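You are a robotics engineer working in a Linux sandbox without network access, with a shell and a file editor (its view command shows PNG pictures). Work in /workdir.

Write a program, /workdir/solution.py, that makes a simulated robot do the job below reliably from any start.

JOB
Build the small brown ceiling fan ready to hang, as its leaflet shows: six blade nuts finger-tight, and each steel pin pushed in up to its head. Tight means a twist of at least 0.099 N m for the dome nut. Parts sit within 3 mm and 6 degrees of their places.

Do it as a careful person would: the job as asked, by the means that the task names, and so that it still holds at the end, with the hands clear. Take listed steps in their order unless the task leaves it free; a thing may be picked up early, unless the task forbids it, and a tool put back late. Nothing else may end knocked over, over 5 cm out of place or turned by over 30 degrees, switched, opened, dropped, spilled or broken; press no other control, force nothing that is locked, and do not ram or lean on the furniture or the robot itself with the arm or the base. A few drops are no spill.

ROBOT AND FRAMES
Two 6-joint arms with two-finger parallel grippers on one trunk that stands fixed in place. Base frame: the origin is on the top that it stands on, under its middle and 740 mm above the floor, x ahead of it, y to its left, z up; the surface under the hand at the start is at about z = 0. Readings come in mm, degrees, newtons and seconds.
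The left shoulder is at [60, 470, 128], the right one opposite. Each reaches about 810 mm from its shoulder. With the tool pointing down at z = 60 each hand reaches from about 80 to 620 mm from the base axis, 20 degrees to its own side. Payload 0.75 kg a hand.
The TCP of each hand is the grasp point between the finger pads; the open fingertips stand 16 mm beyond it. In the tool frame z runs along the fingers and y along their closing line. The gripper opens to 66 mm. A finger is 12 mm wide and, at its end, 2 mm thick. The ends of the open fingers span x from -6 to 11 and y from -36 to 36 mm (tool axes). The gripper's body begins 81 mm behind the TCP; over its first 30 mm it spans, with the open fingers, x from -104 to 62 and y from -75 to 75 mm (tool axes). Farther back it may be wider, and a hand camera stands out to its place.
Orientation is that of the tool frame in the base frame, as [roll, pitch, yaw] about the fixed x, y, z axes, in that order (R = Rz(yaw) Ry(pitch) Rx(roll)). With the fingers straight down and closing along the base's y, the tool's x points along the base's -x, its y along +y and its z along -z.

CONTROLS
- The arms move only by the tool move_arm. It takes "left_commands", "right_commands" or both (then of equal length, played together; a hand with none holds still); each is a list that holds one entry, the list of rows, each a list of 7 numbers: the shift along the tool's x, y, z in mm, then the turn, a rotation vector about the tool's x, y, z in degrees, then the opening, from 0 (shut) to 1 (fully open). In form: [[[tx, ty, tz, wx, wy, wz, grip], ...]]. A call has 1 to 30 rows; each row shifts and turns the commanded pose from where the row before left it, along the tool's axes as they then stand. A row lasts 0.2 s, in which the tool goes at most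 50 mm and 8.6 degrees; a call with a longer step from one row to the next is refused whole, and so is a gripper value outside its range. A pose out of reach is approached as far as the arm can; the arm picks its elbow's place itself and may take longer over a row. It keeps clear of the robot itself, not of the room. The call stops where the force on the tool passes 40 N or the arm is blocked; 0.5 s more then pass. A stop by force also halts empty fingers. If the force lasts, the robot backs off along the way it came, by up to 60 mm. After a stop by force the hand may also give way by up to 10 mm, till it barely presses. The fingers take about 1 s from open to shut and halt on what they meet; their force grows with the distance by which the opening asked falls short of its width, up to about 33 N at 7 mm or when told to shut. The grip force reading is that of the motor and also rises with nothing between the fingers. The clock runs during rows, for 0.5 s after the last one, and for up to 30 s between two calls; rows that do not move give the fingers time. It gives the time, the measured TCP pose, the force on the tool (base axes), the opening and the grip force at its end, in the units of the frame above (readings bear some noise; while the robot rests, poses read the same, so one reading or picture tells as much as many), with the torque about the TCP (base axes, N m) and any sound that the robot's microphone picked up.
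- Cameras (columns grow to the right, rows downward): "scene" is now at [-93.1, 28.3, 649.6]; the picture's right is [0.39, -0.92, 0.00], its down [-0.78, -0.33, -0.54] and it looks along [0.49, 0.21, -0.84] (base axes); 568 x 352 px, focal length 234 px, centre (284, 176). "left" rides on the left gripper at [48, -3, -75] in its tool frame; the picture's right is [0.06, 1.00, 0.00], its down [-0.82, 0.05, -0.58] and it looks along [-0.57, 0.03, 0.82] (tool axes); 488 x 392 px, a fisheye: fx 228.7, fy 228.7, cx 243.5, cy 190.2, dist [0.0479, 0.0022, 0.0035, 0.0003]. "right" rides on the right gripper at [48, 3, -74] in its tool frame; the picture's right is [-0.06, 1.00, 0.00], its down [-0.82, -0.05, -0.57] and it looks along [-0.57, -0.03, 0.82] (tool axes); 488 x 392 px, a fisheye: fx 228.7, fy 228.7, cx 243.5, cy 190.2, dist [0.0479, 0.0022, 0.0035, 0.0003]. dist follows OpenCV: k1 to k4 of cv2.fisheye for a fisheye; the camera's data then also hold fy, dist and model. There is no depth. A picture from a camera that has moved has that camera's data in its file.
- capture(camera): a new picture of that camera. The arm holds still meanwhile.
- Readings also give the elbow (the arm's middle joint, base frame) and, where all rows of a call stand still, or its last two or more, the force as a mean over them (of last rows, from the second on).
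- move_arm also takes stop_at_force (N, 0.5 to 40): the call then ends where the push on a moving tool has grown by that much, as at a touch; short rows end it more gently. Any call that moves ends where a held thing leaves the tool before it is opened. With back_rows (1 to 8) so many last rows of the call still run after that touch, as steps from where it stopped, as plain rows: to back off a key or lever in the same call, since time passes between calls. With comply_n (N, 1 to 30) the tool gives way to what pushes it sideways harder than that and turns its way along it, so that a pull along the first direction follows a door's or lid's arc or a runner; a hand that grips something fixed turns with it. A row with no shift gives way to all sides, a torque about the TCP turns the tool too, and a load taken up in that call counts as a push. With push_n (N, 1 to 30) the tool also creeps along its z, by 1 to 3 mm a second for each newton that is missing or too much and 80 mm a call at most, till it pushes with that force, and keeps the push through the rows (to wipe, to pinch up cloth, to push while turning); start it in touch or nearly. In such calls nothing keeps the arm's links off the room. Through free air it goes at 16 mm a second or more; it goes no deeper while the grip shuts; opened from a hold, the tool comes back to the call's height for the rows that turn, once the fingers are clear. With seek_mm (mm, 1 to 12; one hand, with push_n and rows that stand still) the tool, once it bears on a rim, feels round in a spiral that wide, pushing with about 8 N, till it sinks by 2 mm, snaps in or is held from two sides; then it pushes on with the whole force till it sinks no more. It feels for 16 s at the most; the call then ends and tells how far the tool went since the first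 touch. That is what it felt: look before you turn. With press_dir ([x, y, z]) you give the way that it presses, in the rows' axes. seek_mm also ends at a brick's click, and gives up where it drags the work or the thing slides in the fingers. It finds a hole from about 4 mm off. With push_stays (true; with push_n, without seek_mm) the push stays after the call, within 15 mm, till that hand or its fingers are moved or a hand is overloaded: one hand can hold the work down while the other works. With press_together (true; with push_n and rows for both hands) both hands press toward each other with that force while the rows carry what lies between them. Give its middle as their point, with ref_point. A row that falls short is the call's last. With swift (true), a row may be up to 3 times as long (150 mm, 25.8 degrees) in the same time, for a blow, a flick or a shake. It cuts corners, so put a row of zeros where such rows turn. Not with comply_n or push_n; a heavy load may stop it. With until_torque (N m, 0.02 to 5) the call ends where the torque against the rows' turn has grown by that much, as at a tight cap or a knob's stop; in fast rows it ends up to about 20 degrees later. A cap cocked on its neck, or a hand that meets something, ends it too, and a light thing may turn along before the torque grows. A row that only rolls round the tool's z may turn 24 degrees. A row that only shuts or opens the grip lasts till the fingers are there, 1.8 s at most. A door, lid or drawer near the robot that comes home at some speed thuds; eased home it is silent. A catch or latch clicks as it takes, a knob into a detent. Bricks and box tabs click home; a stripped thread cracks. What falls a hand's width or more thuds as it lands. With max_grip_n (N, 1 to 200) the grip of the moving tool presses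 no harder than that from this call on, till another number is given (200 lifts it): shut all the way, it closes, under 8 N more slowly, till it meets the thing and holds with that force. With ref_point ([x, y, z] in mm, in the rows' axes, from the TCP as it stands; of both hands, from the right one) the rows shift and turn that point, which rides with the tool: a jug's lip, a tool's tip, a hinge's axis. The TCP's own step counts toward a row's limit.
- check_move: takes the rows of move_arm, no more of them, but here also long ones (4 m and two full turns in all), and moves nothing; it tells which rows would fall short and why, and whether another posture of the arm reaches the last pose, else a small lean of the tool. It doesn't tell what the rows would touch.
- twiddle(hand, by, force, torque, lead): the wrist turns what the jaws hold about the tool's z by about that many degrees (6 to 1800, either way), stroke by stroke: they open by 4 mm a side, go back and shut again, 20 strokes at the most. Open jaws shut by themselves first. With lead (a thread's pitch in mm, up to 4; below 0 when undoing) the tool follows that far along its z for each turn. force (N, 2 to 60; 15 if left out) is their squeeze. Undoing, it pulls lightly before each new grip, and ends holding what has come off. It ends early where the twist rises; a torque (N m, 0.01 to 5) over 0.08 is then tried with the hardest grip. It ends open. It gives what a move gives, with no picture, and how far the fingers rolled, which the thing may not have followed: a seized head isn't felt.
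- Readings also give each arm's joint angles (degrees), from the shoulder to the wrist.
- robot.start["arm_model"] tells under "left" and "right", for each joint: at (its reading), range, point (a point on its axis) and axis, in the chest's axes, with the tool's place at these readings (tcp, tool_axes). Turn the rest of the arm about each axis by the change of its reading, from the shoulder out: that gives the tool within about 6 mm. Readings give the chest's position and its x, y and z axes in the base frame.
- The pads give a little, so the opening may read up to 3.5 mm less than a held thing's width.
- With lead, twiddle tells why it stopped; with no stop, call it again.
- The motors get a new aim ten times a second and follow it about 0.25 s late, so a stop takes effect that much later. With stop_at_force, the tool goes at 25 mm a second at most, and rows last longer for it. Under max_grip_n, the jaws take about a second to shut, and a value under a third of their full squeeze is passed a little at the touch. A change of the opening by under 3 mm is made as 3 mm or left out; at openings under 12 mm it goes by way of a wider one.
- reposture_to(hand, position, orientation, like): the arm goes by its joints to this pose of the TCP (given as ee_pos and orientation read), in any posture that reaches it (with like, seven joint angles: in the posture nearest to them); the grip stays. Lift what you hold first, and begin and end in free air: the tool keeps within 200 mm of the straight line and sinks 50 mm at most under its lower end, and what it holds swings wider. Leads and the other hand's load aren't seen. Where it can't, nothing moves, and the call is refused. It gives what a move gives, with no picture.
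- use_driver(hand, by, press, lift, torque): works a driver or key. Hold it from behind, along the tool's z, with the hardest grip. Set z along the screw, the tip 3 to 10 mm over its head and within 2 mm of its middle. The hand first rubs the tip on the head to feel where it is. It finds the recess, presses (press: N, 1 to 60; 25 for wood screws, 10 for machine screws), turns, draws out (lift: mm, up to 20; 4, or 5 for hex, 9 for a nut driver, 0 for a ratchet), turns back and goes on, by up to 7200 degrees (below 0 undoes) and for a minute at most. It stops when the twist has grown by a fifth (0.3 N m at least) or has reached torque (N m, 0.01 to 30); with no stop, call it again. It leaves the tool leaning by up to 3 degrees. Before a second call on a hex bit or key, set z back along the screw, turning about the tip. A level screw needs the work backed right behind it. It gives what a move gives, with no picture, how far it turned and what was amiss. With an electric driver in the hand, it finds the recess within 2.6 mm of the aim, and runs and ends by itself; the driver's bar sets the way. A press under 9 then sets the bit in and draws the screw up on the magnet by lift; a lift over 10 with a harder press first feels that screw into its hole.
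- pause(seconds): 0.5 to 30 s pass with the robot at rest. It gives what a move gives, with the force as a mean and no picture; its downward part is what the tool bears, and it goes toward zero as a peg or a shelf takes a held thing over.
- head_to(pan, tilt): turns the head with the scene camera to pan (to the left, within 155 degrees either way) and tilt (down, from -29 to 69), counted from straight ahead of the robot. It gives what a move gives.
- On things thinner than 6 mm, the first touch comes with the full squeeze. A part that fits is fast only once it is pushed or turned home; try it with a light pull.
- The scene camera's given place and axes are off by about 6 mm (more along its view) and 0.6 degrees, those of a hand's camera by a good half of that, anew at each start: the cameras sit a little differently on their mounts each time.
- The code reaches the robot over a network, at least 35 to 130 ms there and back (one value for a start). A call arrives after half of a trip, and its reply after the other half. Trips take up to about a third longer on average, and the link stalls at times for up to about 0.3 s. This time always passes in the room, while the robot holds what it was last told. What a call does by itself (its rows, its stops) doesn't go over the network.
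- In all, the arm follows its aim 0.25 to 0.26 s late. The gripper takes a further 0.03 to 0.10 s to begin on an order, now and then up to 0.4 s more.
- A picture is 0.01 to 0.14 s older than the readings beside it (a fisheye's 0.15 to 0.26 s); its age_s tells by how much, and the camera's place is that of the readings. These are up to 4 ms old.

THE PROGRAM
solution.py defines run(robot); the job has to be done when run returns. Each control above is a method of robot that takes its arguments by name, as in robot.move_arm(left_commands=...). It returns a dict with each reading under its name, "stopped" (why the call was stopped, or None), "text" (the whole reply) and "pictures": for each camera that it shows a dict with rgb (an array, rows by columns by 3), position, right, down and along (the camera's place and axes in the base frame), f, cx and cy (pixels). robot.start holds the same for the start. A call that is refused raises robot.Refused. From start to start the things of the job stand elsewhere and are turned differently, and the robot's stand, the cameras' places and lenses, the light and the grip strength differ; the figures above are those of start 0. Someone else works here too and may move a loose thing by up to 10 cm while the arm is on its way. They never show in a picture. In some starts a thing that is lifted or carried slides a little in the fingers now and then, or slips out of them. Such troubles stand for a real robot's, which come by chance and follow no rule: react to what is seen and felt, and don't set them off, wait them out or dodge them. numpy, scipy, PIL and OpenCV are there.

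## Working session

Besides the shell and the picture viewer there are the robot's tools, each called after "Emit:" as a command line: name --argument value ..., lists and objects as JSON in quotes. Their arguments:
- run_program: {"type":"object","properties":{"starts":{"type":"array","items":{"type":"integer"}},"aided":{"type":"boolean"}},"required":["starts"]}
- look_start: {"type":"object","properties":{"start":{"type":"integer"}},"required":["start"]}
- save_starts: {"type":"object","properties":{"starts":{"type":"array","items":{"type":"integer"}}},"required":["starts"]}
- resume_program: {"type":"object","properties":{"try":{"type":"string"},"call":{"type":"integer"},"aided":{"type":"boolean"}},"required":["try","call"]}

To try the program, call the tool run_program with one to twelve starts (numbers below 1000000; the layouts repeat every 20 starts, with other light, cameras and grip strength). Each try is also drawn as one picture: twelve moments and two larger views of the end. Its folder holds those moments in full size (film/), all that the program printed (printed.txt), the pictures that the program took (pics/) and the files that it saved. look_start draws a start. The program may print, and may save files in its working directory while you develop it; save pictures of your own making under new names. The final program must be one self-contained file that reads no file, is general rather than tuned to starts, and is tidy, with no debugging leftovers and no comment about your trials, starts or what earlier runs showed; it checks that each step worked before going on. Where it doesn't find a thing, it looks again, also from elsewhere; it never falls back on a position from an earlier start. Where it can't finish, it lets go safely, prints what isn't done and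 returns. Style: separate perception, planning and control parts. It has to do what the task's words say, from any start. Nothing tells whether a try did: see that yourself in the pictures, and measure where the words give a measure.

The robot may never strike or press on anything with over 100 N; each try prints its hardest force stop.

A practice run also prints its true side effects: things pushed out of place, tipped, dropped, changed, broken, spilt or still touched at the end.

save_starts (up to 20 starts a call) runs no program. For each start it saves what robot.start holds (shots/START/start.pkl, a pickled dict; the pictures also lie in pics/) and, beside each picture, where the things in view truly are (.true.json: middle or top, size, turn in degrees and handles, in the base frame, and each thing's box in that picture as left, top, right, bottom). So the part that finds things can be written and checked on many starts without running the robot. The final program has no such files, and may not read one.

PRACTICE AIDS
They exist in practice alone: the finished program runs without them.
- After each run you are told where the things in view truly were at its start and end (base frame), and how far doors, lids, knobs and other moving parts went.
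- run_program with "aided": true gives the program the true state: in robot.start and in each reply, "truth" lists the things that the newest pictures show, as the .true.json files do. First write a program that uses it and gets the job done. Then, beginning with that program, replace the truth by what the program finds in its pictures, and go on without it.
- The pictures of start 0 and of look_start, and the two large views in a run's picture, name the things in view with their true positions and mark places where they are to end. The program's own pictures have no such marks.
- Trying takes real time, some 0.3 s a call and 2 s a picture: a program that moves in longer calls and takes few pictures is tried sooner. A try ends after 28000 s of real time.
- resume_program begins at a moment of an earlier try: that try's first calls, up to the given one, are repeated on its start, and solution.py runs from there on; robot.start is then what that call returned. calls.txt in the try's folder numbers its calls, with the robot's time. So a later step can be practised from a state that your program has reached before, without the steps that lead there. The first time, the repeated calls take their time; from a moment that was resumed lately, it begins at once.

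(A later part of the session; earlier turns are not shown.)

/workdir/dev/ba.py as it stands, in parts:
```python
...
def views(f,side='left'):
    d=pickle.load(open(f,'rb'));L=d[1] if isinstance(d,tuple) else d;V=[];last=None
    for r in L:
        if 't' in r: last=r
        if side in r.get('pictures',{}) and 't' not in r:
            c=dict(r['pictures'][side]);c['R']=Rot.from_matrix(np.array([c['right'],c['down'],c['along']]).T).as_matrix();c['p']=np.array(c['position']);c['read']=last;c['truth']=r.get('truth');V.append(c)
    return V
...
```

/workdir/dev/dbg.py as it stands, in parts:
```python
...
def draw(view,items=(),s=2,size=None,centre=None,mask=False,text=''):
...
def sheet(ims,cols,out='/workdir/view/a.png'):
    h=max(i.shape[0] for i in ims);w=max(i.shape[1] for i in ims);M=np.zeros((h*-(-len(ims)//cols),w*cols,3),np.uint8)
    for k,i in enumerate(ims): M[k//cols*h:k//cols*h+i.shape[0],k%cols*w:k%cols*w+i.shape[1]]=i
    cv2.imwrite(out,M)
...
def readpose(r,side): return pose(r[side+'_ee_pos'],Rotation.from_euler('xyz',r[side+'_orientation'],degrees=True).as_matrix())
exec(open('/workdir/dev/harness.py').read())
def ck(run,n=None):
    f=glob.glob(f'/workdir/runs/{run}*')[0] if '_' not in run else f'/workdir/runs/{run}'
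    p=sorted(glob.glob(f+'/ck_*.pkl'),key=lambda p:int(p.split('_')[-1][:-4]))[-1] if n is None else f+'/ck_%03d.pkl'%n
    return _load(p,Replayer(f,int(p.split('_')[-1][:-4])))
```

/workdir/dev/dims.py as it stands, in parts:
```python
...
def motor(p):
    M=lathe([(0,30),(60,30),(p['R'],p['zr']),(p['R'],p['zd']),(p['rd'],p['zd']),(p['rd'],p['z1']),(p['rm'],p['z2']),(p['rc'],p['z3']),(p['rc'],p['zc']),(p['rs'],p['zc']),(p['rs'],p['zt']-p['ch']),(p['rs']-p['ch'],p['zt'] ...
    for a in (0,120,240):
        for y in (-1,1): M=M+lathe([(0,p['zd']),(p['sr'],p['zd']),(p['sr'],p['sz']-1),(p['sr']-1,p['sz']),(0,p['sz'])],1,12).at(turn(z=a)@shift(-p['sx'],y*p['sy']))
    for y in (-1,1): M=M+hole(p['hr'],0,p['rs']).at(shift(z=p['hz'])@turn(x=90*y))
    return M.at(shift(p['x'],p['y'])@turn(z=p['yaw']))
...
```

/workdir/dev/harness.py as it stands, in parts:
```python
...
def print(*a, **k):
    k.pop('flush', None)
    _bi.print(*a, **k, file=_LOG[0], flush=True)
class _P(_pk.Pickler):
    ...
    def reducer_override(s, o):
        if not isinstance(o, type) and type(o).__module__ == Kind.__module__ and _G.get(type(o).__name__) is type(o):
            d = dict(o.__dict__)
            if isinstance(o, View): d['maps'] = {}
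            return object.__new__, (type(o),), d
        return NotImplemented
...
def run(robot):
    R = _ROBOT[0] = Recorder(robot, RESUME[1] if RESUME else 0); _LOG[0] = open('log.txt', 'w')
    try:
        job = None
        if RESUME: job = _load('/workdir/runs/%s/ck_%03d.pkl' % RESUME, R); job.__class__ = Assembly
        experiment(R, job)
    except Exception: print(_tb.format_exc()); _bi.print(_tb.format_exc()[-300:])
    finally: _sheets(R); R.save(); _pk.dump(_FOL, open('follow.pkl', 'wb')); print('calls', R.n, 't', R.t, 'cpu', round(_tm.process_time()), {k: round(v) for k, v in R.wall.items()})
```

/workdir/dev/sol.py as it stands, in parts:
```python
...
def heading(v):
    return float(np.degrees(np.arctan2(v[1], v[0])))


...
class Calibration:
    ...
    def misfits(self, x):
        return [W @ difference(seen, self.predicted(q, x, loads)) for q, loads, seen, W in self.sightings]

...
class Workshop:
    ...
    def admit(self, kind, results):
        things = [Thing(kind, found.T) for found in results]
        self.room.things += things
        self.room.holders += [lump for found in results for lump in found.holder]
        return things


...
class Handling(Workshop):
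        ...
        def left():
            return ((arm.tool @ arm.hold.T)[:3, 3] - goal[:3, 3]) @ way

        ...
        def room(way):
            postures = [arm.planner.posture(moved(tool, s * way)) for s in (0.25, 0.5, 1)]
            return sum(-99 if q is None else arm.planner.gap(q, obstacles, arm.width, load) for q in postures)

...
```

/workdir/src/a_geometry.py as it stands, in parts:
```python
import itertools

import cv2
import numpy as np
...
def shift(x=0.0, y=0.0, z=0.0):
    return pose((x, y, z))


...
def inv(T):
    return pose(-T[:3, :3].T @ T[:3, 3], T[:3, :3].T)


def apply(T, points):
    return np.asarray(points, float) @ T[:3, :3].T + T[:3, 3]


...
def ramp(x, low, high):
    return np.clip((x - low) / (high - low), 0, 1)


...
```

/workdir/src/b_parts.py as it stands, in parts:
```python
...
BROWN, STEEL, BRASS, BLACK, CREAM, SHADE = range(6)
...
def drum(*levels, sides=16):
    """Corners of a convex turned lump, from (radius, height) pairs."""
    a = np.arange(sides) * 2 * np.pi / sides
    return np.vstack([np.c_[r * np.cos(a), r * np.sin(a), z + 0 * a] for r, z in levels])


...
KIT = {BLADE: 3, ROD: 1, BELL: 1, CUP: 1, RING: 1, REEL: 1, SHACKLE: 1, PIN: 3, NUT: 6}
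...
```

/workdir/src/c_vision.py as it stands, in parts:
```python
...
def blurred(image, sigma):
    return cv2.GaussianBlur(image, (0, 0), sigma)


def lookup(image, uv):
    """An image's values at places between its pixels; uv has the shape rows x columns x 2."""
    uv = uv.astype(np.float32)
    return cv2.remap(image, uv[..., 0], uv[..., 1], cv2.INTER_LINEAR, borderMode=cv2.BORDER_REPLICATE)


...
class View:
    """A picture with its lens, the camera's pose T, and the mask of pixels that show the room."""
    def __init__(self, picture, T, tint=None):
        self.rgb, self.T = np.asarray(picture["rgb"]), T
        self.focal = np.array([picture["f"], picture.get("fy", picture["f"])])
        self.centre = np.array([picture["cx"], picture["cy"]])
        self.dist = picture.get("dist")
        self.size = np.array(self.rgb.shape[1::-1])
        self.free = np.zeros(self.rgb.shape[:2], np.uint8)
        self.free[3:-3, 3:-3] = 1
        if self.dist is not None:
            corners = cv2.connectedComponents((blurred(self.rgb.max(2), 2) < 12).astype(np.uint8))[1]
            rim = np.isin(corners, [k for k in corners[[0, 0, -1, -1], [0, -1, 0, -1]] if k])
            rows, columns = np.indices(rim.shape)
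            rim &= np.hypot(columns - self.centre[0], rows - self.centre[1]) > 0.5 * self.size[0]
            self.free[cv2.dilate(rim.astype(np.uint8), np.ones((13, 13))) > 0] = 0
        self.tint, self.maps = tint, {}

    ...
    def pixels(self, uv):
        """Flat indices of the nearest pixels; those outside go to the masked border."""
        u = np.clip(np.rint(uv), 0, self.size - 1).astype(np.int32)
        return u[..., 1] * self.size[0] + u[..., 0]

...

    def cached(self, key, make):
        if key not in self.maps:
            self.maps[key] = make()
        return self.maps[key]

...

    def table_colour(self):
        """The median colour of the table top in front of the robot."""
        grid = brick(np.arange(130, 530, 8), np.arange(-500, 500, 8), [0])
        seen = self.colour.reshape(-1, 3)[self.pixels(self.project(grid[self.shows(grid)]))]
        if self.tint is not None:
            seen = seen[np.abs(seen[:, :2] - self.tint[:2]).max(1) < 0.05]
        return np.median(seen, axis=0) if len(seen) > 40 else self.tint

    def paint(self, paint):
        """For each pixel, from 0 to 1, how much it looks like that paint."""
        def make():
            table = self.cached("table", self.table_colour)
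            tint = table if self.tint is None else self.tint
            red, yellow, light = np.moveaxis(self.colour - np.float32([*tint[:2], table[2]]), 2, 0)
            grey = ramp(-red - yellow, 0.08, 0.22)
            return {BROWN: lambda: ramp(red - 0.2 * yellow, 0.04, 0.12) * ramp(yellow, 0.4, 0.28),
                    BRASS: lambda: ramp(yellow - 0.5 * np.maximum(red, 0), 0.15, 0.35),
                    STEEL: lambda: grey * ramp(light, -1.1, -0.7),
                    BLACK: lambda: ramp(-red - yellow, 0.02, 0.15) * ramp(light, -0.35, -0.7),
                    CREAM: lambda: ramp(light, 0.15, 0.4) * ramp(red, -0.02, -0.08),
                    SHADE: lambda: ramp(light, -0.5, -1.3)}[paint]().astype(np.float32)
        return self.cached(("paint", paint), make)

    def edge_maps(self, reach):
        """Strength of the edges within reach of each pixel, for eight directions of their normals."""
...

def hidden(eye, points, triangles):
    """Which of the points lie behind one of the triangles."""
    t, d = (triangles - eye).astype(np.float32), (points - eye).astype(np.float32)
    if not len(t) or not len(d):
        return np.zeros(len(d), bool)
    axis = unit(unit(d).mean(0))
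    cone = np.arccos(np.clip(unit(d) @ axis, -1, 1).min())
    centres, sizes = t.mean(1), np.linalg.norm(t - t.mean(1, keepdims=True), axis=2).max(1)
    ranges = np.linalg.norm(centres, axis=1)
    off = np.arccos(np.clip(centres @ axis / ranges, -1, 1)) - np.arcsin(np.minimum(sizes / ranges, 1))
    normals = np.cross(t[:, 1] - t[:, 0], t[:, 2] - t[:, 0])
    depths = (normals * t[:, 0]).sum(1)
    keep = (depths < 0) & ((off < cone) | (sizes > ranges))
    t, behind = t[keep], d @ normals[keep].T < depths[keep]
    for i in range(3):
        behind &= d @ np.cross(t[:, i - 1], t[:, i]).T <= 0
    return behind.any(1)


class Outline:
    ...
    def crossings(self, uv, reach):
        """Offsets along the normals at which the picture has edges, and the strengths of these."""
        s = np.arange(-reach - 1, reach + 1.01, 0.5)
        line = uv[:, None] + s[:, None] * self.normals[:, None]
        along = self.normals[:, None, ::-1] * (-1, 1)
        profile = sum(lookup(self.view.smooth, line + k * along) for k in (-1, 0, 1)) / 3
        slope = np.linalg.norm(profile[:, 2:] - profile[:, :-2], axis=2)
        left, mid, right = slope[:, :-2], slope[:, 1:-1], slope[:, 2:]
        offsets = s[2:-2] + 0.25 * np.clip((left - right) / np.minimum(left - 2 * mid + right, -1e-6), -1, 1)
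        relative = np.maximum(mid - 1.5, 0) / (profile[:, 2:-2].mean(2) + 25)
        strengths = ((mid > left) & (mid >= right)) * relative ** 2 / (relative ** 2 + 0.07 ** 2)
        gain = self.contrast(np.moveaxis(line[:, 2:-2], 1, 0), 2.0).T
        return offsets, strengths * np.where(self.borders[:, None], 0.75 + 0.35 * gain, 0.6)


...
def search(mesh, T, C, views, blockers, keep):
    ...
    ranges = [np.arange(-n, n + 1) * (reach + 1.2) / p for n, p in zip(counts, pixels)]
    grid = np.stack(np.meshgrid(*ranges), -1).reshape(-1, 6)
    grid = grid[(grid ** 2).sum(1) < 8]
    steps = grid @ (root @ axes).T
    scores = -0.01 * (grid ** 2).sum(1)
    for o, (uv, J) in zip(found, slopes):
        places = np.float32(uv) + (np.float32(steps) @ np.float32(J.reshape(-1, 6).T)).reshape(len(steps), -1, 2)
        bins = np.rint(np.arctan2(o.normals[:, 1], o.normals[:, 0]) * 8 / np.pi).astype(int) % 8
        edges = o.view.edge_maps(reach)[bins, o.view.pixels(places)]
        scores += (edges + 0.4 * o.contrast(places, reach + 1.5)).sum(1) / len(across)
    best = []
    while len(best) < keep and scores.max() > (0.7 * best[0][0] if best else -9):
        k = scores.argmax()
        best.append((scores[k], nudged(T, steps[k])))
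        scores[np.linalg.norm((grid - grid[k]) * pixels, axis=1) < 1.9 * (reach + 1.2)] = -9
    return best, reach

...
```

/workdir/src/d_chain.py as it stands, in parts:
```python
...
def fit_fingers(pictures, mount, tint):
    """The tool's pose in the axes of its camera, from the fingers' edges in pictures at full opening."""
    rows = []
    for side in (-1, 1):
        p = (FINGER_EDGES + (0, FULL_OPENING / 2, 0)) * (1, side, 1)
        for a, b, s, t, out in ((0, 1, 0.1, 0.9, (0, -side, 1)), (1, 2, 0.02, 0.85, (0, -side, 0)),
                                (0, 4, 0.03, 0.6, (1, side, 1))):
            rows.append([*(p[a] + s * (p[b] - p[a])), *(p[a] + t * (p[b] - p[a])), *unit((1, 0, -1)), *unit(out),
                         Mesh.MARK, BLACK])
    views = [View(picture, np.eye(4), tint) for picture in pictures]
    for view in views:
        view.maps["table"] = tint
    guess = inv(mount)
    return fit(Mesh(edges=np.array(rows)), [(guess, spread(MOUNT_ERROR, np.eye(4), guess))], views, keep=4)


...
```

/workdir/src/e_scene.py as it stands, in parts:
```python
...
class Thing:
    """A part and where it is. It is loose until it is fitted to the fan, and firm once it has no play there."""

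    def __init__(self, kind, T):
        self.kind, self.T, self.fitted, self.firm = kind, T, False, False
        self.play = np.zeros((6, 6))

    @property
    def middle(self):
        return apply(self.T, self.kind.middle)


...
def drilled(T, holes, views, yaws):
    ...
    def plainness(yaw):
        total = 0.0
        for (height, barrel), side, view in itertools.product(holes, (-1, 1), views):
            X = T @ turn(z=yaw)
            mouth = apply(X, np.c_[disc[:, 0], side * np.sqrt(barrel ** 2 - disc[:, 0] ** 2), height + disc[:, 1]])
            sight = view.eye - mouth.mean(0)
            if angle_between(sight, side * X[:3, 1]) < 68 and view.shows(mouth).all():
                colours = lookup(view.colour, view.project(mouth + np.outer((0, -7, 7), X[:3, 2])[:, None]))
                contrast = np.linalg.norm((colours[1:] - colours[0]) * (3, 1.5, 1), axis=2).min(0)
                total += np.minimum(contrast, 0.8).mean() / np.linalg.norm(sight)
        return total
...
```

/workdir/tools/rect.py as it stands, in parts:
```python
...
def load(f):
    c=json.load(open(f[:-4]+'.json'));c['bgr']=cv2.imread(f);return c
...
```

```bash
cd /workdir && for s in 0 1 2 4 5 6 9 10 11 12; do echo "== $s"; cat runs/023_start$s/log.txt | cut -c1-260; done; ls runs/023_start10; tail -5 runs/023_start10/calls.txt; cat runs/023_start10/printed.txt
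```

```text
== 0
detect motor [([336, 154, 69], np.float32(1.64))]
detect rod [([379, 488, 105], np.float32(1.88)), ([202, 4, 105], np.float32(0.97))]
detect blade [([317, -3, 8], np.float32(1.58)), ([350, -114, 8], np.float32(1.54)), ([488, -231, 8], np.float32(1.33))]
detect rod [([392, 492, 105], np.float32(1.6))]
detect bell canopy [([227, 325, 33], np.float32(1.41))]
detect cup canopy [([268, 457, 27], np.float32(1.27))]
detect trim ring [([361, 344, 6], np.float32(1.36))]
detect reel [([437, 337, 23], np.float32(1.51))]
detect shackle [([386, 404, 30], np.float32(1.02))]
detect pin [([446, 413, 14], np.float32(1.62)), ([487, 413, 14], np.float32(1.56)), ([527, 413, 14], np.float32(1.52))]
detect nut [([514, 49, 8], np.float32(1.58)), ([505, 231, 7], np.float32(1.54)), ([398, 209, 7], np.float32(1.53)), ([475, 298, 8], np.float32(1.48)), ([411, 90, 8], np.float32(1.48)), ([481, 198, 7], np.float32(1.47))]
== surveyed  call 47  t 83  cpu 131  wall {'move_arm': 48, 'capture': 33}
calls 47 t 83.4 cpu 131 {'move_arm': 48, 'capture': 33}
== 1
detect motor [([335, 145, 69], np.float32(1.69))]
detect rod [([363, 460, 105], np.float32(1.46)), ([437, 537, 105], np.float32(1.31))]
detect blade [([358, -18, 8], np.float32(1.79)), ([334, -119, 8], np.float32(1.72)), ([289, -270, 8], np.float32(1.49))]
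detect rod [([390, 483, 105], np.float32(1.76))]
detect bell canopy [([240, 304, 33], np.float32(1.43))]
detect cup canopy [([260, 434, 27], np.float32(1.31))]
detect trim ring [([335, 303, 6], np.float32(1.3))]
detect reel [([432, 327, 23], np.float32(1.57))]
detect shackle [([400, 426, 30], np.float32(0.97))]
detect pin [([484, 402, 14], np.float32(1.73)), ([525, 402, 14], np.float32(1.72)), ([444, 402, 14], np.float32(1.71))]
detect nut [([417, 192, 8], np.float32(1.67)), ([465, 125, 8], np.float32(1.66)), ([479, 231, 8], np.float32(1.66)), ([461, 267, 8], np.float32(1.64)), ([435, 158, 8], np.float32(1.61)), ([405, 87, 8], np.float32(1.51))]
== surveyed  call 40  t 64  cpu 18  wall {'move_arm': 37, 'capture': 33}
calls 40 t 64.1 cpu 18 {'move_arm': 37, 'capture': 33}
== 2
detect motor [([326, 154, 69], np.float32(1.67))]
detect rod [([378, 495, 105], np.float32(1.86)), ([196, -1, 105], np.float32(0.95))]
detect blade [([315, -3, 8], np.float32(1.74)), ([361, -121, 8], np.float32(1.73)), ([322, -239, 8], np.float32(1.62))]
detect rod [([388, 487, 105], np.float32(1.73))]
detect bell canopy [([166, 228, 33], np.float32(1.46))]
detect cup canopy [([233, 442, 27], np.float32(1.31))]
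detect trim ring [([319, 294, 6], np.float32(1.31))]
detect reel [([431, 332, 23], np.float32(1.58))]
detect shackle [([394, 379, 30], np.float32(1.15))]
detect pin [([442, 406, 14], np.float32(1.73)), ([522, 406, 14], np.float32(1.68)), ([184, 517, 14], np.float32(1.12))]
detect nut [([460, 146, 8], np.float32(1.64)), ([491, 222, 7], np.float32(1.64)), ([479, 288, 8], np.float32(1.63)), ([390, 237, 8], np.float32(1.61)), ([436, 216, 7], np.float32(1.61)), ([514, 32, 8], np.float32(1.54))]
== surveyed  call 43  t 70  cpu 132  wall {'move_arm': 42, 'capture': 31}
calls 43 t 70.4 cpu 132 {'move_arm': 42, 'capture': 31}
== 4
detect motor [([349, 152, 69], np.float32(1.61))]
detect rod [([400, 494, 105], np.float32(1.88)), ([284, 378, 105], np.float32(0.95))]
detect blade [([389, -92, 8], np.float32(1.7)), ([378, 8, 8], np.float32(1.67)), ([309, -233, 8], np.float32(1.62))]
detect rod [([379, 504, 105], np.float32(1.66))]
detect bell canopy [([154, 223, 33], np.float32(1.24))]
detect cup canopy [([224, 379, 27], np.float32(1.03))]
detect trim ring [([377, 277, 6], np.float32(1.11))]
detect reel [([426, 350, 23], np.float32(1.5))]
detect shackle []
detect pin [([476, 426, 14], np.float32(1.52)), ([514, 425, 14], np.float32(1.49)), ([547, -59, 14], np.float32(1.15))]
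detect nut [([413, 81, 7], np.float32(1.85)), ([472, 101, 8], np.float32(1.54)), ([445, 216, 8], np.float32(1.5)), ([498, 346, 7], np.float32(1.46)), ([479, 186, 8], np.float32(1.44)), ([450, 257, 8], np.float32(1.35))]
detect shackle []
detect shackle []
detect shackle []
detect shackle []
detect shackle []
detect shackle [([359, 416, 30], np.float32(0.96))]
== surveyed  call 60  t 136  cpu 137  wall {'move_arm': 105, 'capture': 73}
calls 60 t 135.8 cpu 137 {'move_arm': 105, 'capture': 73}
== 5
detect motor [([330, 152, 69], np.float32(1.63))]
detect rod [([378, 490, 105], np.float32(1.86)), ([252, -3, 105], np.float32(0.94))]
detect blade [([373, -2, 8], np.float32(1.75)), ([365, -104, 8], np.float32(1.67)), ([468, -207, 8], np.float32(1.39))]
detect rod [([382, 494, 105], np.float32(1.69))]
detect bell canopy [([281, 326, 33], np.float32(1.35))]
detect cup canopy [([273, 454, 27], np.float32(1.11))]
detect trim ring [([375, 346, 6], np.float32(1.24))]
detect reel [([428, 340, 23], np.float32(1.46))]
detect shackle [([373, 403, 30], np.float32(1.0))]
detect pin [([517, 415, 14], np.float32(1.61)), ([437, 415, 14], np.float32(1.58)), ([478, 416, 14], np.float32(1.48))]
detect nut [([431, 103, 8], np.float32(1.56)), ([448, 147, 8], np.float32(1.53)), ([432, 239, 8], np.float32(1.51)), ([499, 164, 8], np.float32(1.49)), ([496, 257, 7], np.float32(1.46)), ([458, 282, 8], np.float32(1.46))]
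== surveyed  call 44  t 75  cpu 130  wall {'move_arm': 41, 'capture': 32}
calls 44 t 75.2 cpu 130 {'move_arm': 41, 'capture': 32}
== 6
detect motor [([332, 136, 69], np.float32(1.63))]
detect rod [([379, 471, 105], np.float32(1.85)), ([276, 365, 105], np.float32(0.9))]
detect blade [([389, -13, 8], np.float32(1.74)), ([373, -117, 8], np.float32(1.74)), ([432, -263, 8], np.float32(1.5))]
detect rod [([399, 484, 105], np.float32(1.68))]
detect bell canopy [([174, 215, 33], np.float32(1.42))]
detect cup canopy [([265, 348, 27], np.float32(1.2))]
detect trim ring [([320, 242, 6], np.float32(1.21))]
detect reel [([441, 329, 23], np.float32(1.74))]
detect shackle [([410, 425, 30], np.float32(1.06))]
detect pin [([454, 404, 14], np.float32(1.66)), ([534, 403, 14], np.float32(1.63)), ([494, 404, 14], np.float32(1.59))]
detect nut [([437, 89, 8], np.float32(1.77)), ([451, 263, 8], np.float32(1.68)), ([489, 243, 8], np.float32(1.67)), ([454, 221, 7], np.float32(1.65)), ([507, 178, 8], np.float32(1.61)), ([404, 86, 8], np.float32(1.43))]
== surveyed  call 43  t 77  cpu 131  wall {'move_arm': 43, 'capture': 34}
calls 43 t 76.8 cpu 131 {'move_arm': 43, 'capture': 34}
== 9
detect motor [([342, 165, 69], np.float32(1.62))]
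detect rod [([396, 511, 105], np.float32(1.85))]
detect blade [([279, -8, 8], np.float32(1.8)), ([377, -107, 8], np.float32(1.68)), ([323, -253, 8], np.float32(1.52))]
detect rod [([385, 495, 105], np.float32(1.7))]
detect bell canopy [([288, 321, 33], np.float32(1.42))]
detect cup canopy [([286, 474, 27], np.float32(1.21))]
detect trim ring [([390, 244, 6], np.float32(1.32))]
detect reel [([431, 339, 23], np.float32(1.39))]
detect shackle [([457, 296, 30], np.float32(0.97))]
detect pin [([441, 414, 14], np.float32(1.7)), ([521, 416, 14], np.float32(1.66)), ([481, 415, 14], np.float32(1.63))]
detect nut [([455, 142, 8], np.float32(1.61)), ([531, 340, 8], np.float32(1.61)), ([430, 184, 8], np.float32(1.58)), ([470, 78, 8], np.float32(1.53)), ([451, 220, 8], np.float32(1.47)), ([499, 215, 8], np.float32(1.45))]
== surveyed  call 41  t 68  cpu 138  wall {'move_arm': 39, 'capture': 32}
calls 41 t 68.2 cpu 138 {'move_arm': 39, 'capture': 32}
== 10
detect motor [([340, 154, 69], np.float32(1.67))]
detect rod [([382, 481, 105], np.float32(1.74))]
detect blade [([373, -6, 8], np.float32(1.69)), ([372, -113, 8], np.float32(1.57)), ([359, -262, 8], np.float32(1.41))]
detect rod [([388, 489, 105], np.float32(1.73))]
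detect bell canopy [([245, 325, 33], np.float32(1.4))]
detect cup canopy [([245, 468, 27], np.float32(1.15))]
detect trim ring [([365, 336, 6], np.float32(1.31))]
detect reel [([433, 334, 23], np.float32(1.59))]
== 11
detect motor [([341, 155, 69], np.float32(1.64))]
detect rod [([387, 497, 105], np.float32(1.88))]
detect blade [([356, -5, 8], np.float32(1.77)), ([375, -111, 8], np.float32(1.62)), ([296, -263, 8], np.float32(1.35))]
detect rod [([389, 490, 105], np.float32(1.73))]
detect bell canopy [([284, 322, 33], np.float32(1.37))]
detect cup canopy [([278, 453, 27], np.float32(1.19))]
detect trim ring [([294, 233, 6], np.float32(1.24))]
detect reel [([435, 334, 23], np.float32(1.65))]
detect shackle [([373, 424, 30], np.float32(1.1))]
detect pin [([525, 410, 14], np.float32(1.63)), ([445, 410, 14], np.float32(1.62)), ([485, 410, 14], np.float32(1.57))]
detect nut [([415, 244, 8], np.float32(1.62)), ([473, 122, 8], np.float32(1.58)), ([505, 256, 8], np.float32(1.57)), ([520, 181, 7], np.float32(1.57)), ([442, 157, 8], np.float32(1.55)), ([442, 201, 8], np.float32(1.49))]
== surveyed  call 41  t 67  cpu 19  wall {'move_arm': 39, 'capture': 32}
calls 41 t 67.0 cpu 19 {'move_arm': 39, 'capture': 32}
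== 12
detect motor [([345, 150, 69], np.float32(1.62))]
detect rod [([397, 494, 105], np.float32(1.86))]
detect blade [([393, -12, 8], np.float32(1.76)), ([377, -111, 8], np.float32(1.7)), ([331, -244, 8], np.float32(1.51))]
detect rod [([383, 490, 105], np.float32(1.74))]
detect bell canopy [([231, 315, 33], np.float32(1.53))]
detect cup canopy [([254, 455, 27], np.float32(1.31))]
detect trim ring [([347, 316, 6], np.float32(1.36))]
detect reel [([429, 335, 23], np.float32(1.59))]
detect shackle [([377, 383, 31], np.float32(1.06))]
detect pin [([438, 411, 14], np.float32(1.69)), ([518, 411, 14], np.float32(1.64)), ([549, 368, 14], np.float32(1.29))]
detect nut [([464, 142, 8], np.float32(1.66)), ([459, 94, 8], np.float32(1.64)), ([383, 246, 8], np.float32(1.63)), ([483, 219, 8], np.float32(1.6)), ([426, 196, 8], np.float32(1.59)), ([419, 148, 8], np.float32(1.58))]
== surveyed  call 38  t 57  cpu 132  wall {'move_arm': 32, 'capture': 32}
calls 38 t 56.9 cpu 132 {'move_arm': 32, 'capture': 32}
calls.txt
film
film.png
log.txt
pics
printed.txt
solution.py
37 55.2 s capture
38 56.8 s move_arm
39 59.2 s move_arm
40 64.5 s move_arm
41 64.5 s capture
```

```bash
cd /workdir && free -m; nproc; python -c "
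import numpy; numpy.show_config()" | grep -i -A3 blas | head -20; python -c "import threadpoolctl" ; env | grep -i thread; cat /sys/fs/cgroup/memory.max /sys/fs/cgroup/memory.events /sys/fs/cgroup/memory.peak /sys/fs/cgroup/cpu.max 2>/dev/null; ls -la runs/023_start2
```

```text
               total        used        free      shared  buff/cache   available
Mem:            3984         285        3777          13          91        3699
Swap:              0           0           0
2
    "blas": {
      "name": "scipy-openblas",
      "found": true,
      "version": "0.3.30",
      "detection method": "pkgconfig",
      "openblas configuration": "OpenBLAS 0.3.30  USE64BITINT DYNAMIC_ARCH NO_AFFINITY Haswell MAX_THREADS=64",
      "pc file directory": "/project/.openblas"
    },
    "lapack": {
      "name": "scipy-openblas",
      "found": true,
      "version": "0.3.30",
      "detection method": "pkgconfig",
      "openblas configuration": "OpenBLAS 0.3.30  USE64BITINT DYNAMIC_ARCH NO_AFFINITY Haswell MAX_THREADS=64",
      "pc file directory": "/project/.openblas"
    }
total 19844
drwxr-xr-x  4 agent agent     4096 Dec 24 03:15 .
drwxr-xr-x 45 agent agent     4096 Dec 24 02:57 ..
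-rw-r--r--  1 agent agent      785 Jan  1  1970 calls.txt
-rw-r--r--  1 agent agent 16419613 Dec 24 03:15 ck_043.pkl
drwxr-xr-x  2 agent agent     4096 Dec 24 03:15 film
-rw-r--r--  1 agent agent  1811128 Jan  1  1970 film.png
-rw-r--r--  1 agent agent    14392 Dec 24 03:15 follow.pkl
-rw-r--r--  1 agent agent  1926209 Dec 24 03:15 log.pkl
-rw-r--r--  1 agent agent     1040 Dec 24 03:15 log.txt
drwxr-xr-x  2 agent agent     4096 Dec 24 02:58 pics
-rw-r--r--  1 agent agent        0 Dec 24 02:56 printed.txt
-rw-r--r--  1 agent agent   114144 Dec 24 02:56 solution.py
numpy/__config__.py:155: UserWarning: Install `pyyaml` for better output
  warnings.warn("Install `pyyaml` for better output", stacklevel=1)
Traceback (most recent call last):
  File "<string>", line 1, in <module>
    import threadpoolctl
ModuleNotFoundError: No module named 'threadpoolctl'
```

```bash
cd /workdir && python - <<'P'
import re
s=open('src/c_vision.py').read()
old=s[s.index("        self.tint, self.maps = tint, {}"):s.index("    @property\n    def eye")]
s=s.replace(old,"        self.tint, self.table = tint, None\n\n")
old=s[s.index("    def cached(self, key, make):"):s.index("    def table_colour")]
s=s.replace(old,'''    @lru_cache(6)
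    def smooth(self):
        return blurred(self.rgb.astype(np.float32), 0.6)

    @lru_cache(6)
    def colour(self):
        """Redness, yellowness and brightness, as logarithms."""
        r, g, b = np.moveaxis(np.log(blurred(self.rgb.astype(np.float32), 0.8) + 4), 2, 0)
        return np.dstack([r - g, g - b, g])

''')
old=s[s.index("    def paint(self, paint):"):s.index("def hidden(")]
s=s.replace(old,'''    @lru_cache(40)
    def paint(self, paint):
        """For each pixel, from 0 to 1, how much it looks like that paint."""
        if self.table is None:
            self.table = self.table_colour()
        tint = self.table if self.tint is None else self.tint
        red, yellow, light = np.moveaxis(self.colour() - np.float32([*tint[:2], self.table[2]]), 2, 0)
        return {BROWN: lambda: ramp(red - 0.2 * yellow, 0.04, 0.12) * ramp(yellow, 0.4, 0.28),
                BRASS: lambda: ramp(yellow - 0.5 * np.maximum(red, 0), 0.15, 0.35),
                STEEL: lambda: ramp(-red - yellow, 0.08, 0.22) * ramp(light, -1.1, -0.7),
                BLACK: lambda: ramp(-red - yellow, 0.02, 0.15) * ramp(light, -0.35, -0.7),
                CREAM: lambda: ramp(light, 0.15, 0.4) * ramp(red, -0.02, -0.08),
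                SHADE: lambda: ramp(light, -0.5, -1.3)}[paint]().astype(np.float32)

    @lru_cache(20)
    def edges(self):
        """Strength of the edges at each pixel, up to 127, for eight directions of their normals."""
        image = self.colour() * np.float32([3, 1.5, 1])
        gx, gy = (cv2.Sobel(image, cv2.CV_32F, *order, scale=0.125) for order in ((1, 0), (0, 1)))
        xx, xy, yy = (np.einsum("ijk,ijk->ij", a, b) for a, b in ((gx, gx), (gx, gy), (gy, gy)))
        slopes = [np.sqrt(np.abs(xx * c * c + 2 * xy * c * s + yy * s * s))
                  for c, s in drum((1, 0), sides=16)[:8, :2].astype(np.float32)]
        excess = [np.maximum(slopes[k] - 1.3 * slopes[k - 4] - 0.008, 0) for k in range(8)]
        return [np.uint8(127.4 * e / (e + 0.04)) for e in excess]

    @lru_cache(16)
    def edges_within(self, reach):
        """The same for edges within reach of each pixel, less what is usual round it."""
        kernel = cv2.getStructuringElement(cv2.MORPH_ELLIPSE, (2 * reach - 1,) * 2)
        wide = [cv2.dilate(e, kernel) for e in self.edges()]
        return np.stack([np.int8((e - np.float32(0.6) * cv2.blur(e, (10 * reach + 5,) * 2)) * self.free).ravel()
                         for e in wide])


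''')
s=s.replace("self.colour.reshape","self.colour().reshape").replace("self.view.smooth,","self.view.smooth(),")
s=s.replace("edges = o.view.edge_maps(reach)[bins, o.view.pixels(places)]","edges = o.view.edges_within(reach)[bins, o.view.pixels(places)] / np.float32(127)")
open('src/c_vision.py','w').write(s)
s=open('src/a_geometry.py').read()
s=s.replace("import itertools\n","import itertools\nfrom functools import lru_cache\n");open('src/a_geometry.py','w').write(s)
s=open('src/d_chain.py').read()
s=s.replace('view.maps["table"] = tint','view.table = tint');open('src/d_chain.py','w').write(s)
s=open('src/e_scene.py').read()
s=s.replace('lookup(view.colour,','lookup(view.colour(),');open('src/e_scene.py','w').write(s)
s=open('dev/harness.py').read()
s=s.replace("            if isinstance(o, View): d['maps'] = {}\n","")
s=s.replace("print('calls', R.n,","print('maxrss', __import__('resource').getrusage(0).ru_maxrss // 1024, 'calls', R.n,")
open('dev/harness.py','w').write(s)
P
grep -n "maps\|forget()" src/*.py
cat > dev/t_survey.py <<'P'
exec(open('/workdir/dev/dbg.py').read())
import resource
View.table=None
detect=_detect0
def truths(s):
    T={}
    for f in glob.glob(f'/workdir/shots/{int(s)%20}/pics/*.true.json'):
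        d=json.load(open(f)); d=d if isinstance(d,list) else d.get('things',d)
        for t in d: T[t['name']]=t
    return T
if __name__=='__main__':
  for s in sys.argv[1:]:
    job=ck('023_start'+s); views=job.views; room=job.room; room.things=[job.motor]; room.holders=[]; t0=time.process_time()
    tr=truths(s); off=job.motor.T@inv(shift(335,150))
    for kind,count in KIT.items():
        res=detect(kind,views,room.things,count,fixtures=room.fixtures+room.boards); job.admit(kind,res)
        out=[]
        for f in res:
            p=apply(inv(off)@f.T,kind.middle); d=min([np.linalg.norm(np.array(t['centre'])[:2]-p[:2]) for n,t in tr.items() if kind.name.split()[0] in n] or [-1])
            out.append('(%d,%d) m%.2f s%.2f c%.2f d%.0f'%(p[0],p[1],f.merit,f.support,f.contrast,d))
        print(s,kind.name,out)
    print('cpu',time.process_time()-t0,'rss',resource.getrusage(0).ru_maxrss//1024)
P
python dev/t_survey.py 2 4 12
```

```text
Traceback (most recent call last):
  File "/workdir/dev/t_survey.py", line 4, in <module>
    detect=_detect0
           ^^^^^^^^
NameError: name '_detect0' is not defined. Did you mean: 'detect'?
```

```bash
cd /workdir && sed -i '/^detect=_detect0/d' dev/t_survey.py && python dev/t_survey.py 2 4 12; python - <<'P'
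import json,glob
f=glob.glob('/workdir/shots/2/pics/*scene*.true.json')[0]; print(open(f).read()[:1500])
P
```

```text
2 blade ['(315,0) m1.74 s0.90 c0.80 d239', '(362,-118) m1.73 s0.88 c0.86 d127', '(324,-236) m1.62 s0.80 c0.84 d3']
2 rod ['(385,490) m1.73 s0.97 c0.92 d1']
2 bell canopy ['(165,229) m1.46 s0.87 c0.57 d1']
2 cup canopy ['(231,443) m1.31 s0.89 c0.46 d0']
2 trim ring ['(318,296) m1.31 s0.95 c0.00 d0']
2 reel ['(430,334) m1.58 s0.82 c0.74 d0']
2 shackle ['(392,381) m1.15 s0.72 c0.33 d1']
2 pin ['(440,409) m1.73 s0.93 c0.79 d80', '(520,410) m1.68 s0.89 c0.82 d0', '(181,518) m1.12 s0.67 c-0.03 d355']
2 nut ['(459,149) m1.64 s0.79 c0.85 d0', '(490,225) m1.64 s0.83 c0.81 d82', '(478,291) m1.63 s0.81 c0.79 d144', '(389,240) m1.61 s0.80 c0.78 d115', '(435,219) m1.61 s0.79 c0.83 d75', '(514,35) m1.54 s0.81 c0.75 d126']
cpu 16.307215581999998 rss 266
4 blade ['(380,-106) m1.70 s0.86 c0.82 d160', '(371,-6) m1.67 s0.82 c0.78 d247', '(298,-245) m1.62 s0.81 c0.88 d3']
4 rod ['(379,489) m1.66 s0.92 c0.86 d5']
4 bell canopy ['(150,211) m1.24 s0.72 c0.51 d2']
4 cup canopy ['(223,366) m1.03 s0.66 c0.37 d6']
4 trim ring ['(374,262) m1.11 s0.78 c0.00 d6']
4 reel ['(425,334) m1.50 s0.73 c0.75 d5']
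4 shackle []
4 pin ['(435,410) m1.57 s0.87 c0.81 d85', '(475,410) m1.56 s0.85 c0.81 d45', '(514,408) m1.49 s0.81 c0.66 d6']
4 nut ['(407,65) m1.85 s0.91 c0.92 d1', '(467,84) m1.54 s0.70 c0.81 d62', '(441,200) m1.50 s0.69 c0.77 d139', '(497,330) m1.46 s0.69 c0.68 d279', '(475,169) m1.44 s0.62 c0.79 d124', '(447,241) m1.35 s0.56 c0.73 d180']
cpu 15.335395263000002 rss 290
12 blade ['(393,-11) m1.76 s0.88 c0.84 d241', '(377,-111) m1.70 s0.86 c0.82 d142', '(330,-244) m1.51 s0.75 c0.76 d1']
12 rod ['(384,490) m1.74 s0.96 c0.92 d1']
12 bell canopy ['(231,314) m1.53 s0.89 c0.60 d0']
12 cup canopy ['(255,454) m1.31 s0.85 c0.47 d1']
12 trim ring ['(348,315) m1.36 s0.94 c0.00 d1']
12 reel ['(429,335) m1.59 s0.85 c0.74 d0']
12 shackle ['(377,382) m1.06 s0.67 c0.28 d1']
12 pin ['(439,410) m1.69 s0.93 c0.70 d81', '(519,410) m1.66 s0.87 c0.77 d1', '(479,410) m1.65 s0.90 c0.74 d40']
12 nut ['(464,141) m1.66 s0.81 c0.87 d130', '(459,93) m1.64 s0.82 c0.82 d168', '(384,245) m1.63 s0.85 c0.78 d1', '(483,218) m1.60 s0.81 c0.80 d102', '(426,195) m1.59 s0.82 c0.81 d65', '(419,148) m1.58 s0.81 c0.76 d103']
cpu 15.274414819 rss 294
{"time_s": 0.0, "things": [{"name": "short fan blade", "centre": [315.0, -2.0, 8.0], "size": [244.0, 80.0, 16.0], "yaw": 4.0, "tilt": 0, "foot_top_z": [0.0, 16.0], "box": [316, 167, 353, 250]}, {"name": "short fan blade", "centre": [362.0, -120.0, 8.0], "size": [244.0, 80.0, 16.0], "yaw": 2.0, "tilt": 0, "foot_top_z": [0.0, 16.0], "box": [365, 165, 398, 246]}, {"name": "short fan blade", "centre": [323.0, -239.0, 8.0], "size": [244.0, 80.0, 16.0], "yaw": 2.0, "tilt": 0, "foot_top_z": [0.0, 16.0], "box": [411, 185, 445, 276]}, {"name": "down rod", "centre": [385.0, 490.0, 105.0], "size": [28.0, 28.0, 190.0], "yaw": -90.0, "tilt": 0, "foot_top_z": [10.0, 200.0], "box":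 [156, 89, 186, 146]}, {"name": "steel pin", "centre": [440.0, 410.0, 15.0], "size": [13.0, 13.0, 48.0], "yaw": -177.0, "tilt": 90, "foot_top_z": [8.0, 21.0], "box": [205, 131, 220, 137]}, {"name": "bell canopy", "centre": [165.0, 229.0, 33.0], "size": [90.0, 90.0, 66.0], "yaw": -103.0, "tilt": 0, "foot_top_z": [0.0, 66.0], "box": [215, 211, 251, 248]}, {"name": "trim ring", "centre": [318.0, 296.0, 6.0], "size": [36.0, 36.0, 12.0], "yaw": -63.0, "tilt": 0, "foot_top_z": [0.0, 12.0], "box": [225, 169, 239, 182]}, {"name": "cup canopy", "centre": [231.0, 444.0, 27.0], "size": [88.0, 88.0, 54.0], "yaw": -58.0, "tilt": 0, "foot_top_z": [0.0, 54.0], "box": [146, 164, 182, 195]}, {"name": "shackle", "centre": [392.0, 382.0, 31.0], "size": [28.0, 28.0, 61.0], "yaw": -94.0, "tilt": 0, "foot_top_z": [0.0, 61.0], "box": [2
```

```bash
cd /workdir && python - <<'P'
import re
s=open('dev/t_survey.py').read()
s=s.replace("for t in d: T[t['name']]=t","for t in d: T[t['name']+str(t['centre'])]=t")
open('dev/t_survey.py','w').write(s)
P
cat > /tmp/a.py <<'P'
sys_argv=[]
exec(open('/workdir/dev/dbg.py').read())
View.table=None
for s in '0 1 2 4 5 6 9 11 12'.split():
    job=ck('023_start'+s); c=job.left.calibration
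    print(s,len(c.sightings),'x',c.x,'\n   misfit',[round(float(np.linalg.norm(m)),1) for m in c.misfits(c.x)], 'sd',np.sqrt(np.diag(c.C))[[0,1,2,3,4,5,18,19,20]], job.motor.T[:3,3], heading(job.motor.T[:3,0]))
job=ck('023_start4')
sheet([draw(v,[(t.kind.mesh,t.T) for t in job.room.things],s=1) for v in job.views[:20]],4)
P
python /tmp/a.py
```

```text
0 8 x [-0.17  0.29  0.14  0.81 -1.82 -1.79  0.   -0.01 -0.06 -0.28 -0.28 -0.    4.56  1.11  2.24 -0.16  0.5  -0.01  5.71 -2.52 -1.51] 
   misfit [1.2, 2.2, 1.1, 1.9, 0.5, 1.2, 1.2, 1.8] sd [1.2  0.23 0.87 0.05 0.11 0.3  6.78 5.76 1.21] [342.15 151.74   0.  ] -0.2309683413654353
1 8 x [ 0.15 -0.5  -0.04 -3.25 -1.67  1.11  0.    0.02  0.05 -0.12 -0.03 -0.    1.43 -2.75 -0.67 -0.25  0.04  0.1  -1.05 -1.36 -1.26] 
   misfit [0.8, 1.4, 1.1, 1.0, 1.0, 1.4, 0.7, 0.9] sd [1.19 0.23 0.86 0.05 0.1  0.29 6.85 5.7  1.21] [334.02 143.51   0.  ] -0.972659603148456
2 8 x [-0.16 -0.47 -0.2  -0.93 -0.73 -2.13  0.    0.02  0.05  0.15  0.19 -0.    2.17 -0.04  7.01  0.03  0.51  0.13  8.35 -6.17 -0.86] 
   misfit [2.0, 2.7, 1.2, 1.8, 0.6, 1.4, 0.9, 1.3] sd [1.2  0.22 0.85 0.05 0.11 0.32 6.8  5.71 1.21] [334.89 147.42   0.  ] -0.3787137345920874
4 8 x [-0.08  0.46  0.88  5.53  1.03 -6.28  0.   -0.02 -0.11 -0.   -0.33 -0.    1.74  2.78  3.45 -0.4   0.35  0.04 -9.92 12.27  0.83] 
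   misfit [2.4, 1.9, 1.7, 2.4, 1.7, 3.1, 1.3, 2.4] sd [1.21 0.24 0.9  0.06 0.11 0.31 6.47 5.89 1.22] [339.02 163.86   0.  ] 0.9011489488103754
5 8 x [-0.37 -0.    0.11  2.62  0.88  1.82  0.    0.01 -0.02  0.13 -0.05 -0.    1.27 -2.67  0.04 -0.31 -0.03 -0.14  4.83  2.28 -0.21] 
   misfit [1.6, 1.0, 0.8, 0.5, 0.7, 0.9, 0.9, 0.9] sd [1.2  0.23 0.87 0.05 0.11 0.3  6.68 5.73 1.21] [334.82 154.57   0.  ] 0.3004468193649058
6 8 x [-1.09  0.56  0.    0.08 -3.34 -2.74  0.   -0.02 -0.13 -0.25 -0.18 -0.   -1.69  0.8   5.54 -0.03  0.25 -0.21 11.55  9.43 -1.38] 
   misfit [1.0, 0.7, 1.0, 1.2, 0.7, 1.1, 0.9, 0.8] sd [1.19 0.22 0.86 0.05 0.11 0.29 6.77 5.88 1.2 ] [343.24 145.7    0.  ] -1.1719140668523496
9 8 x [  0.77  -0.44  -0.23  -0.42   0.14  -1.95   0.     0.03   0.06  -0.05   0.06  -0.     3.78  -0.37  11.92   0.01   0.31   0.04  -3.83 -11.6    0.35] 
   misfit [1.7, 1.2, 0.6, 0.8, 0.5, 0.7, 1.2, 0.9] sd [1.2  0.21 0.83 0.05 0.1  0.3  6.66 5.82 1.21] [338.25 153.31   0.  ] 0.5503846377814268
11 8 x [ 0.33 -0.16  0.23 -1.11 -1.56  1.92  0.    0.   -0.04 -0.1   0.07  0.    0.65  1.42 -1.4  -0.09  0.56  0.24 -1.16 -5.17 -0.76] 
   misfit [0.8, 1.0, 0.6, 0.4, 0.8, 1.0, 0.9, 0.5] sd [1.2  0.21 0.8  0.05 0.1  0.3  6.79 5.75 1.21] [339.7  149.34   0.  ] 0.09688625780525238
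12 8 x [  0.63  -0.02   0.15  -1.2    0.7    2.72   0.     0.01  -0.03  -0.28  -0.16   0.     0.48   1.19  -4.81  -0.36   0.35   0.26 -10.98  -0.33  -0.04] 
   misfit [2.5, 1.1, 0.9, 1.3, 1.2, 1.3, 0.5, 0.7] sd [1.2  0.21 0.82 0.05 0.1  0.3  6.72 5.74 1.21] [334.37 150.09   0.  ] 0.0959121047898068
```

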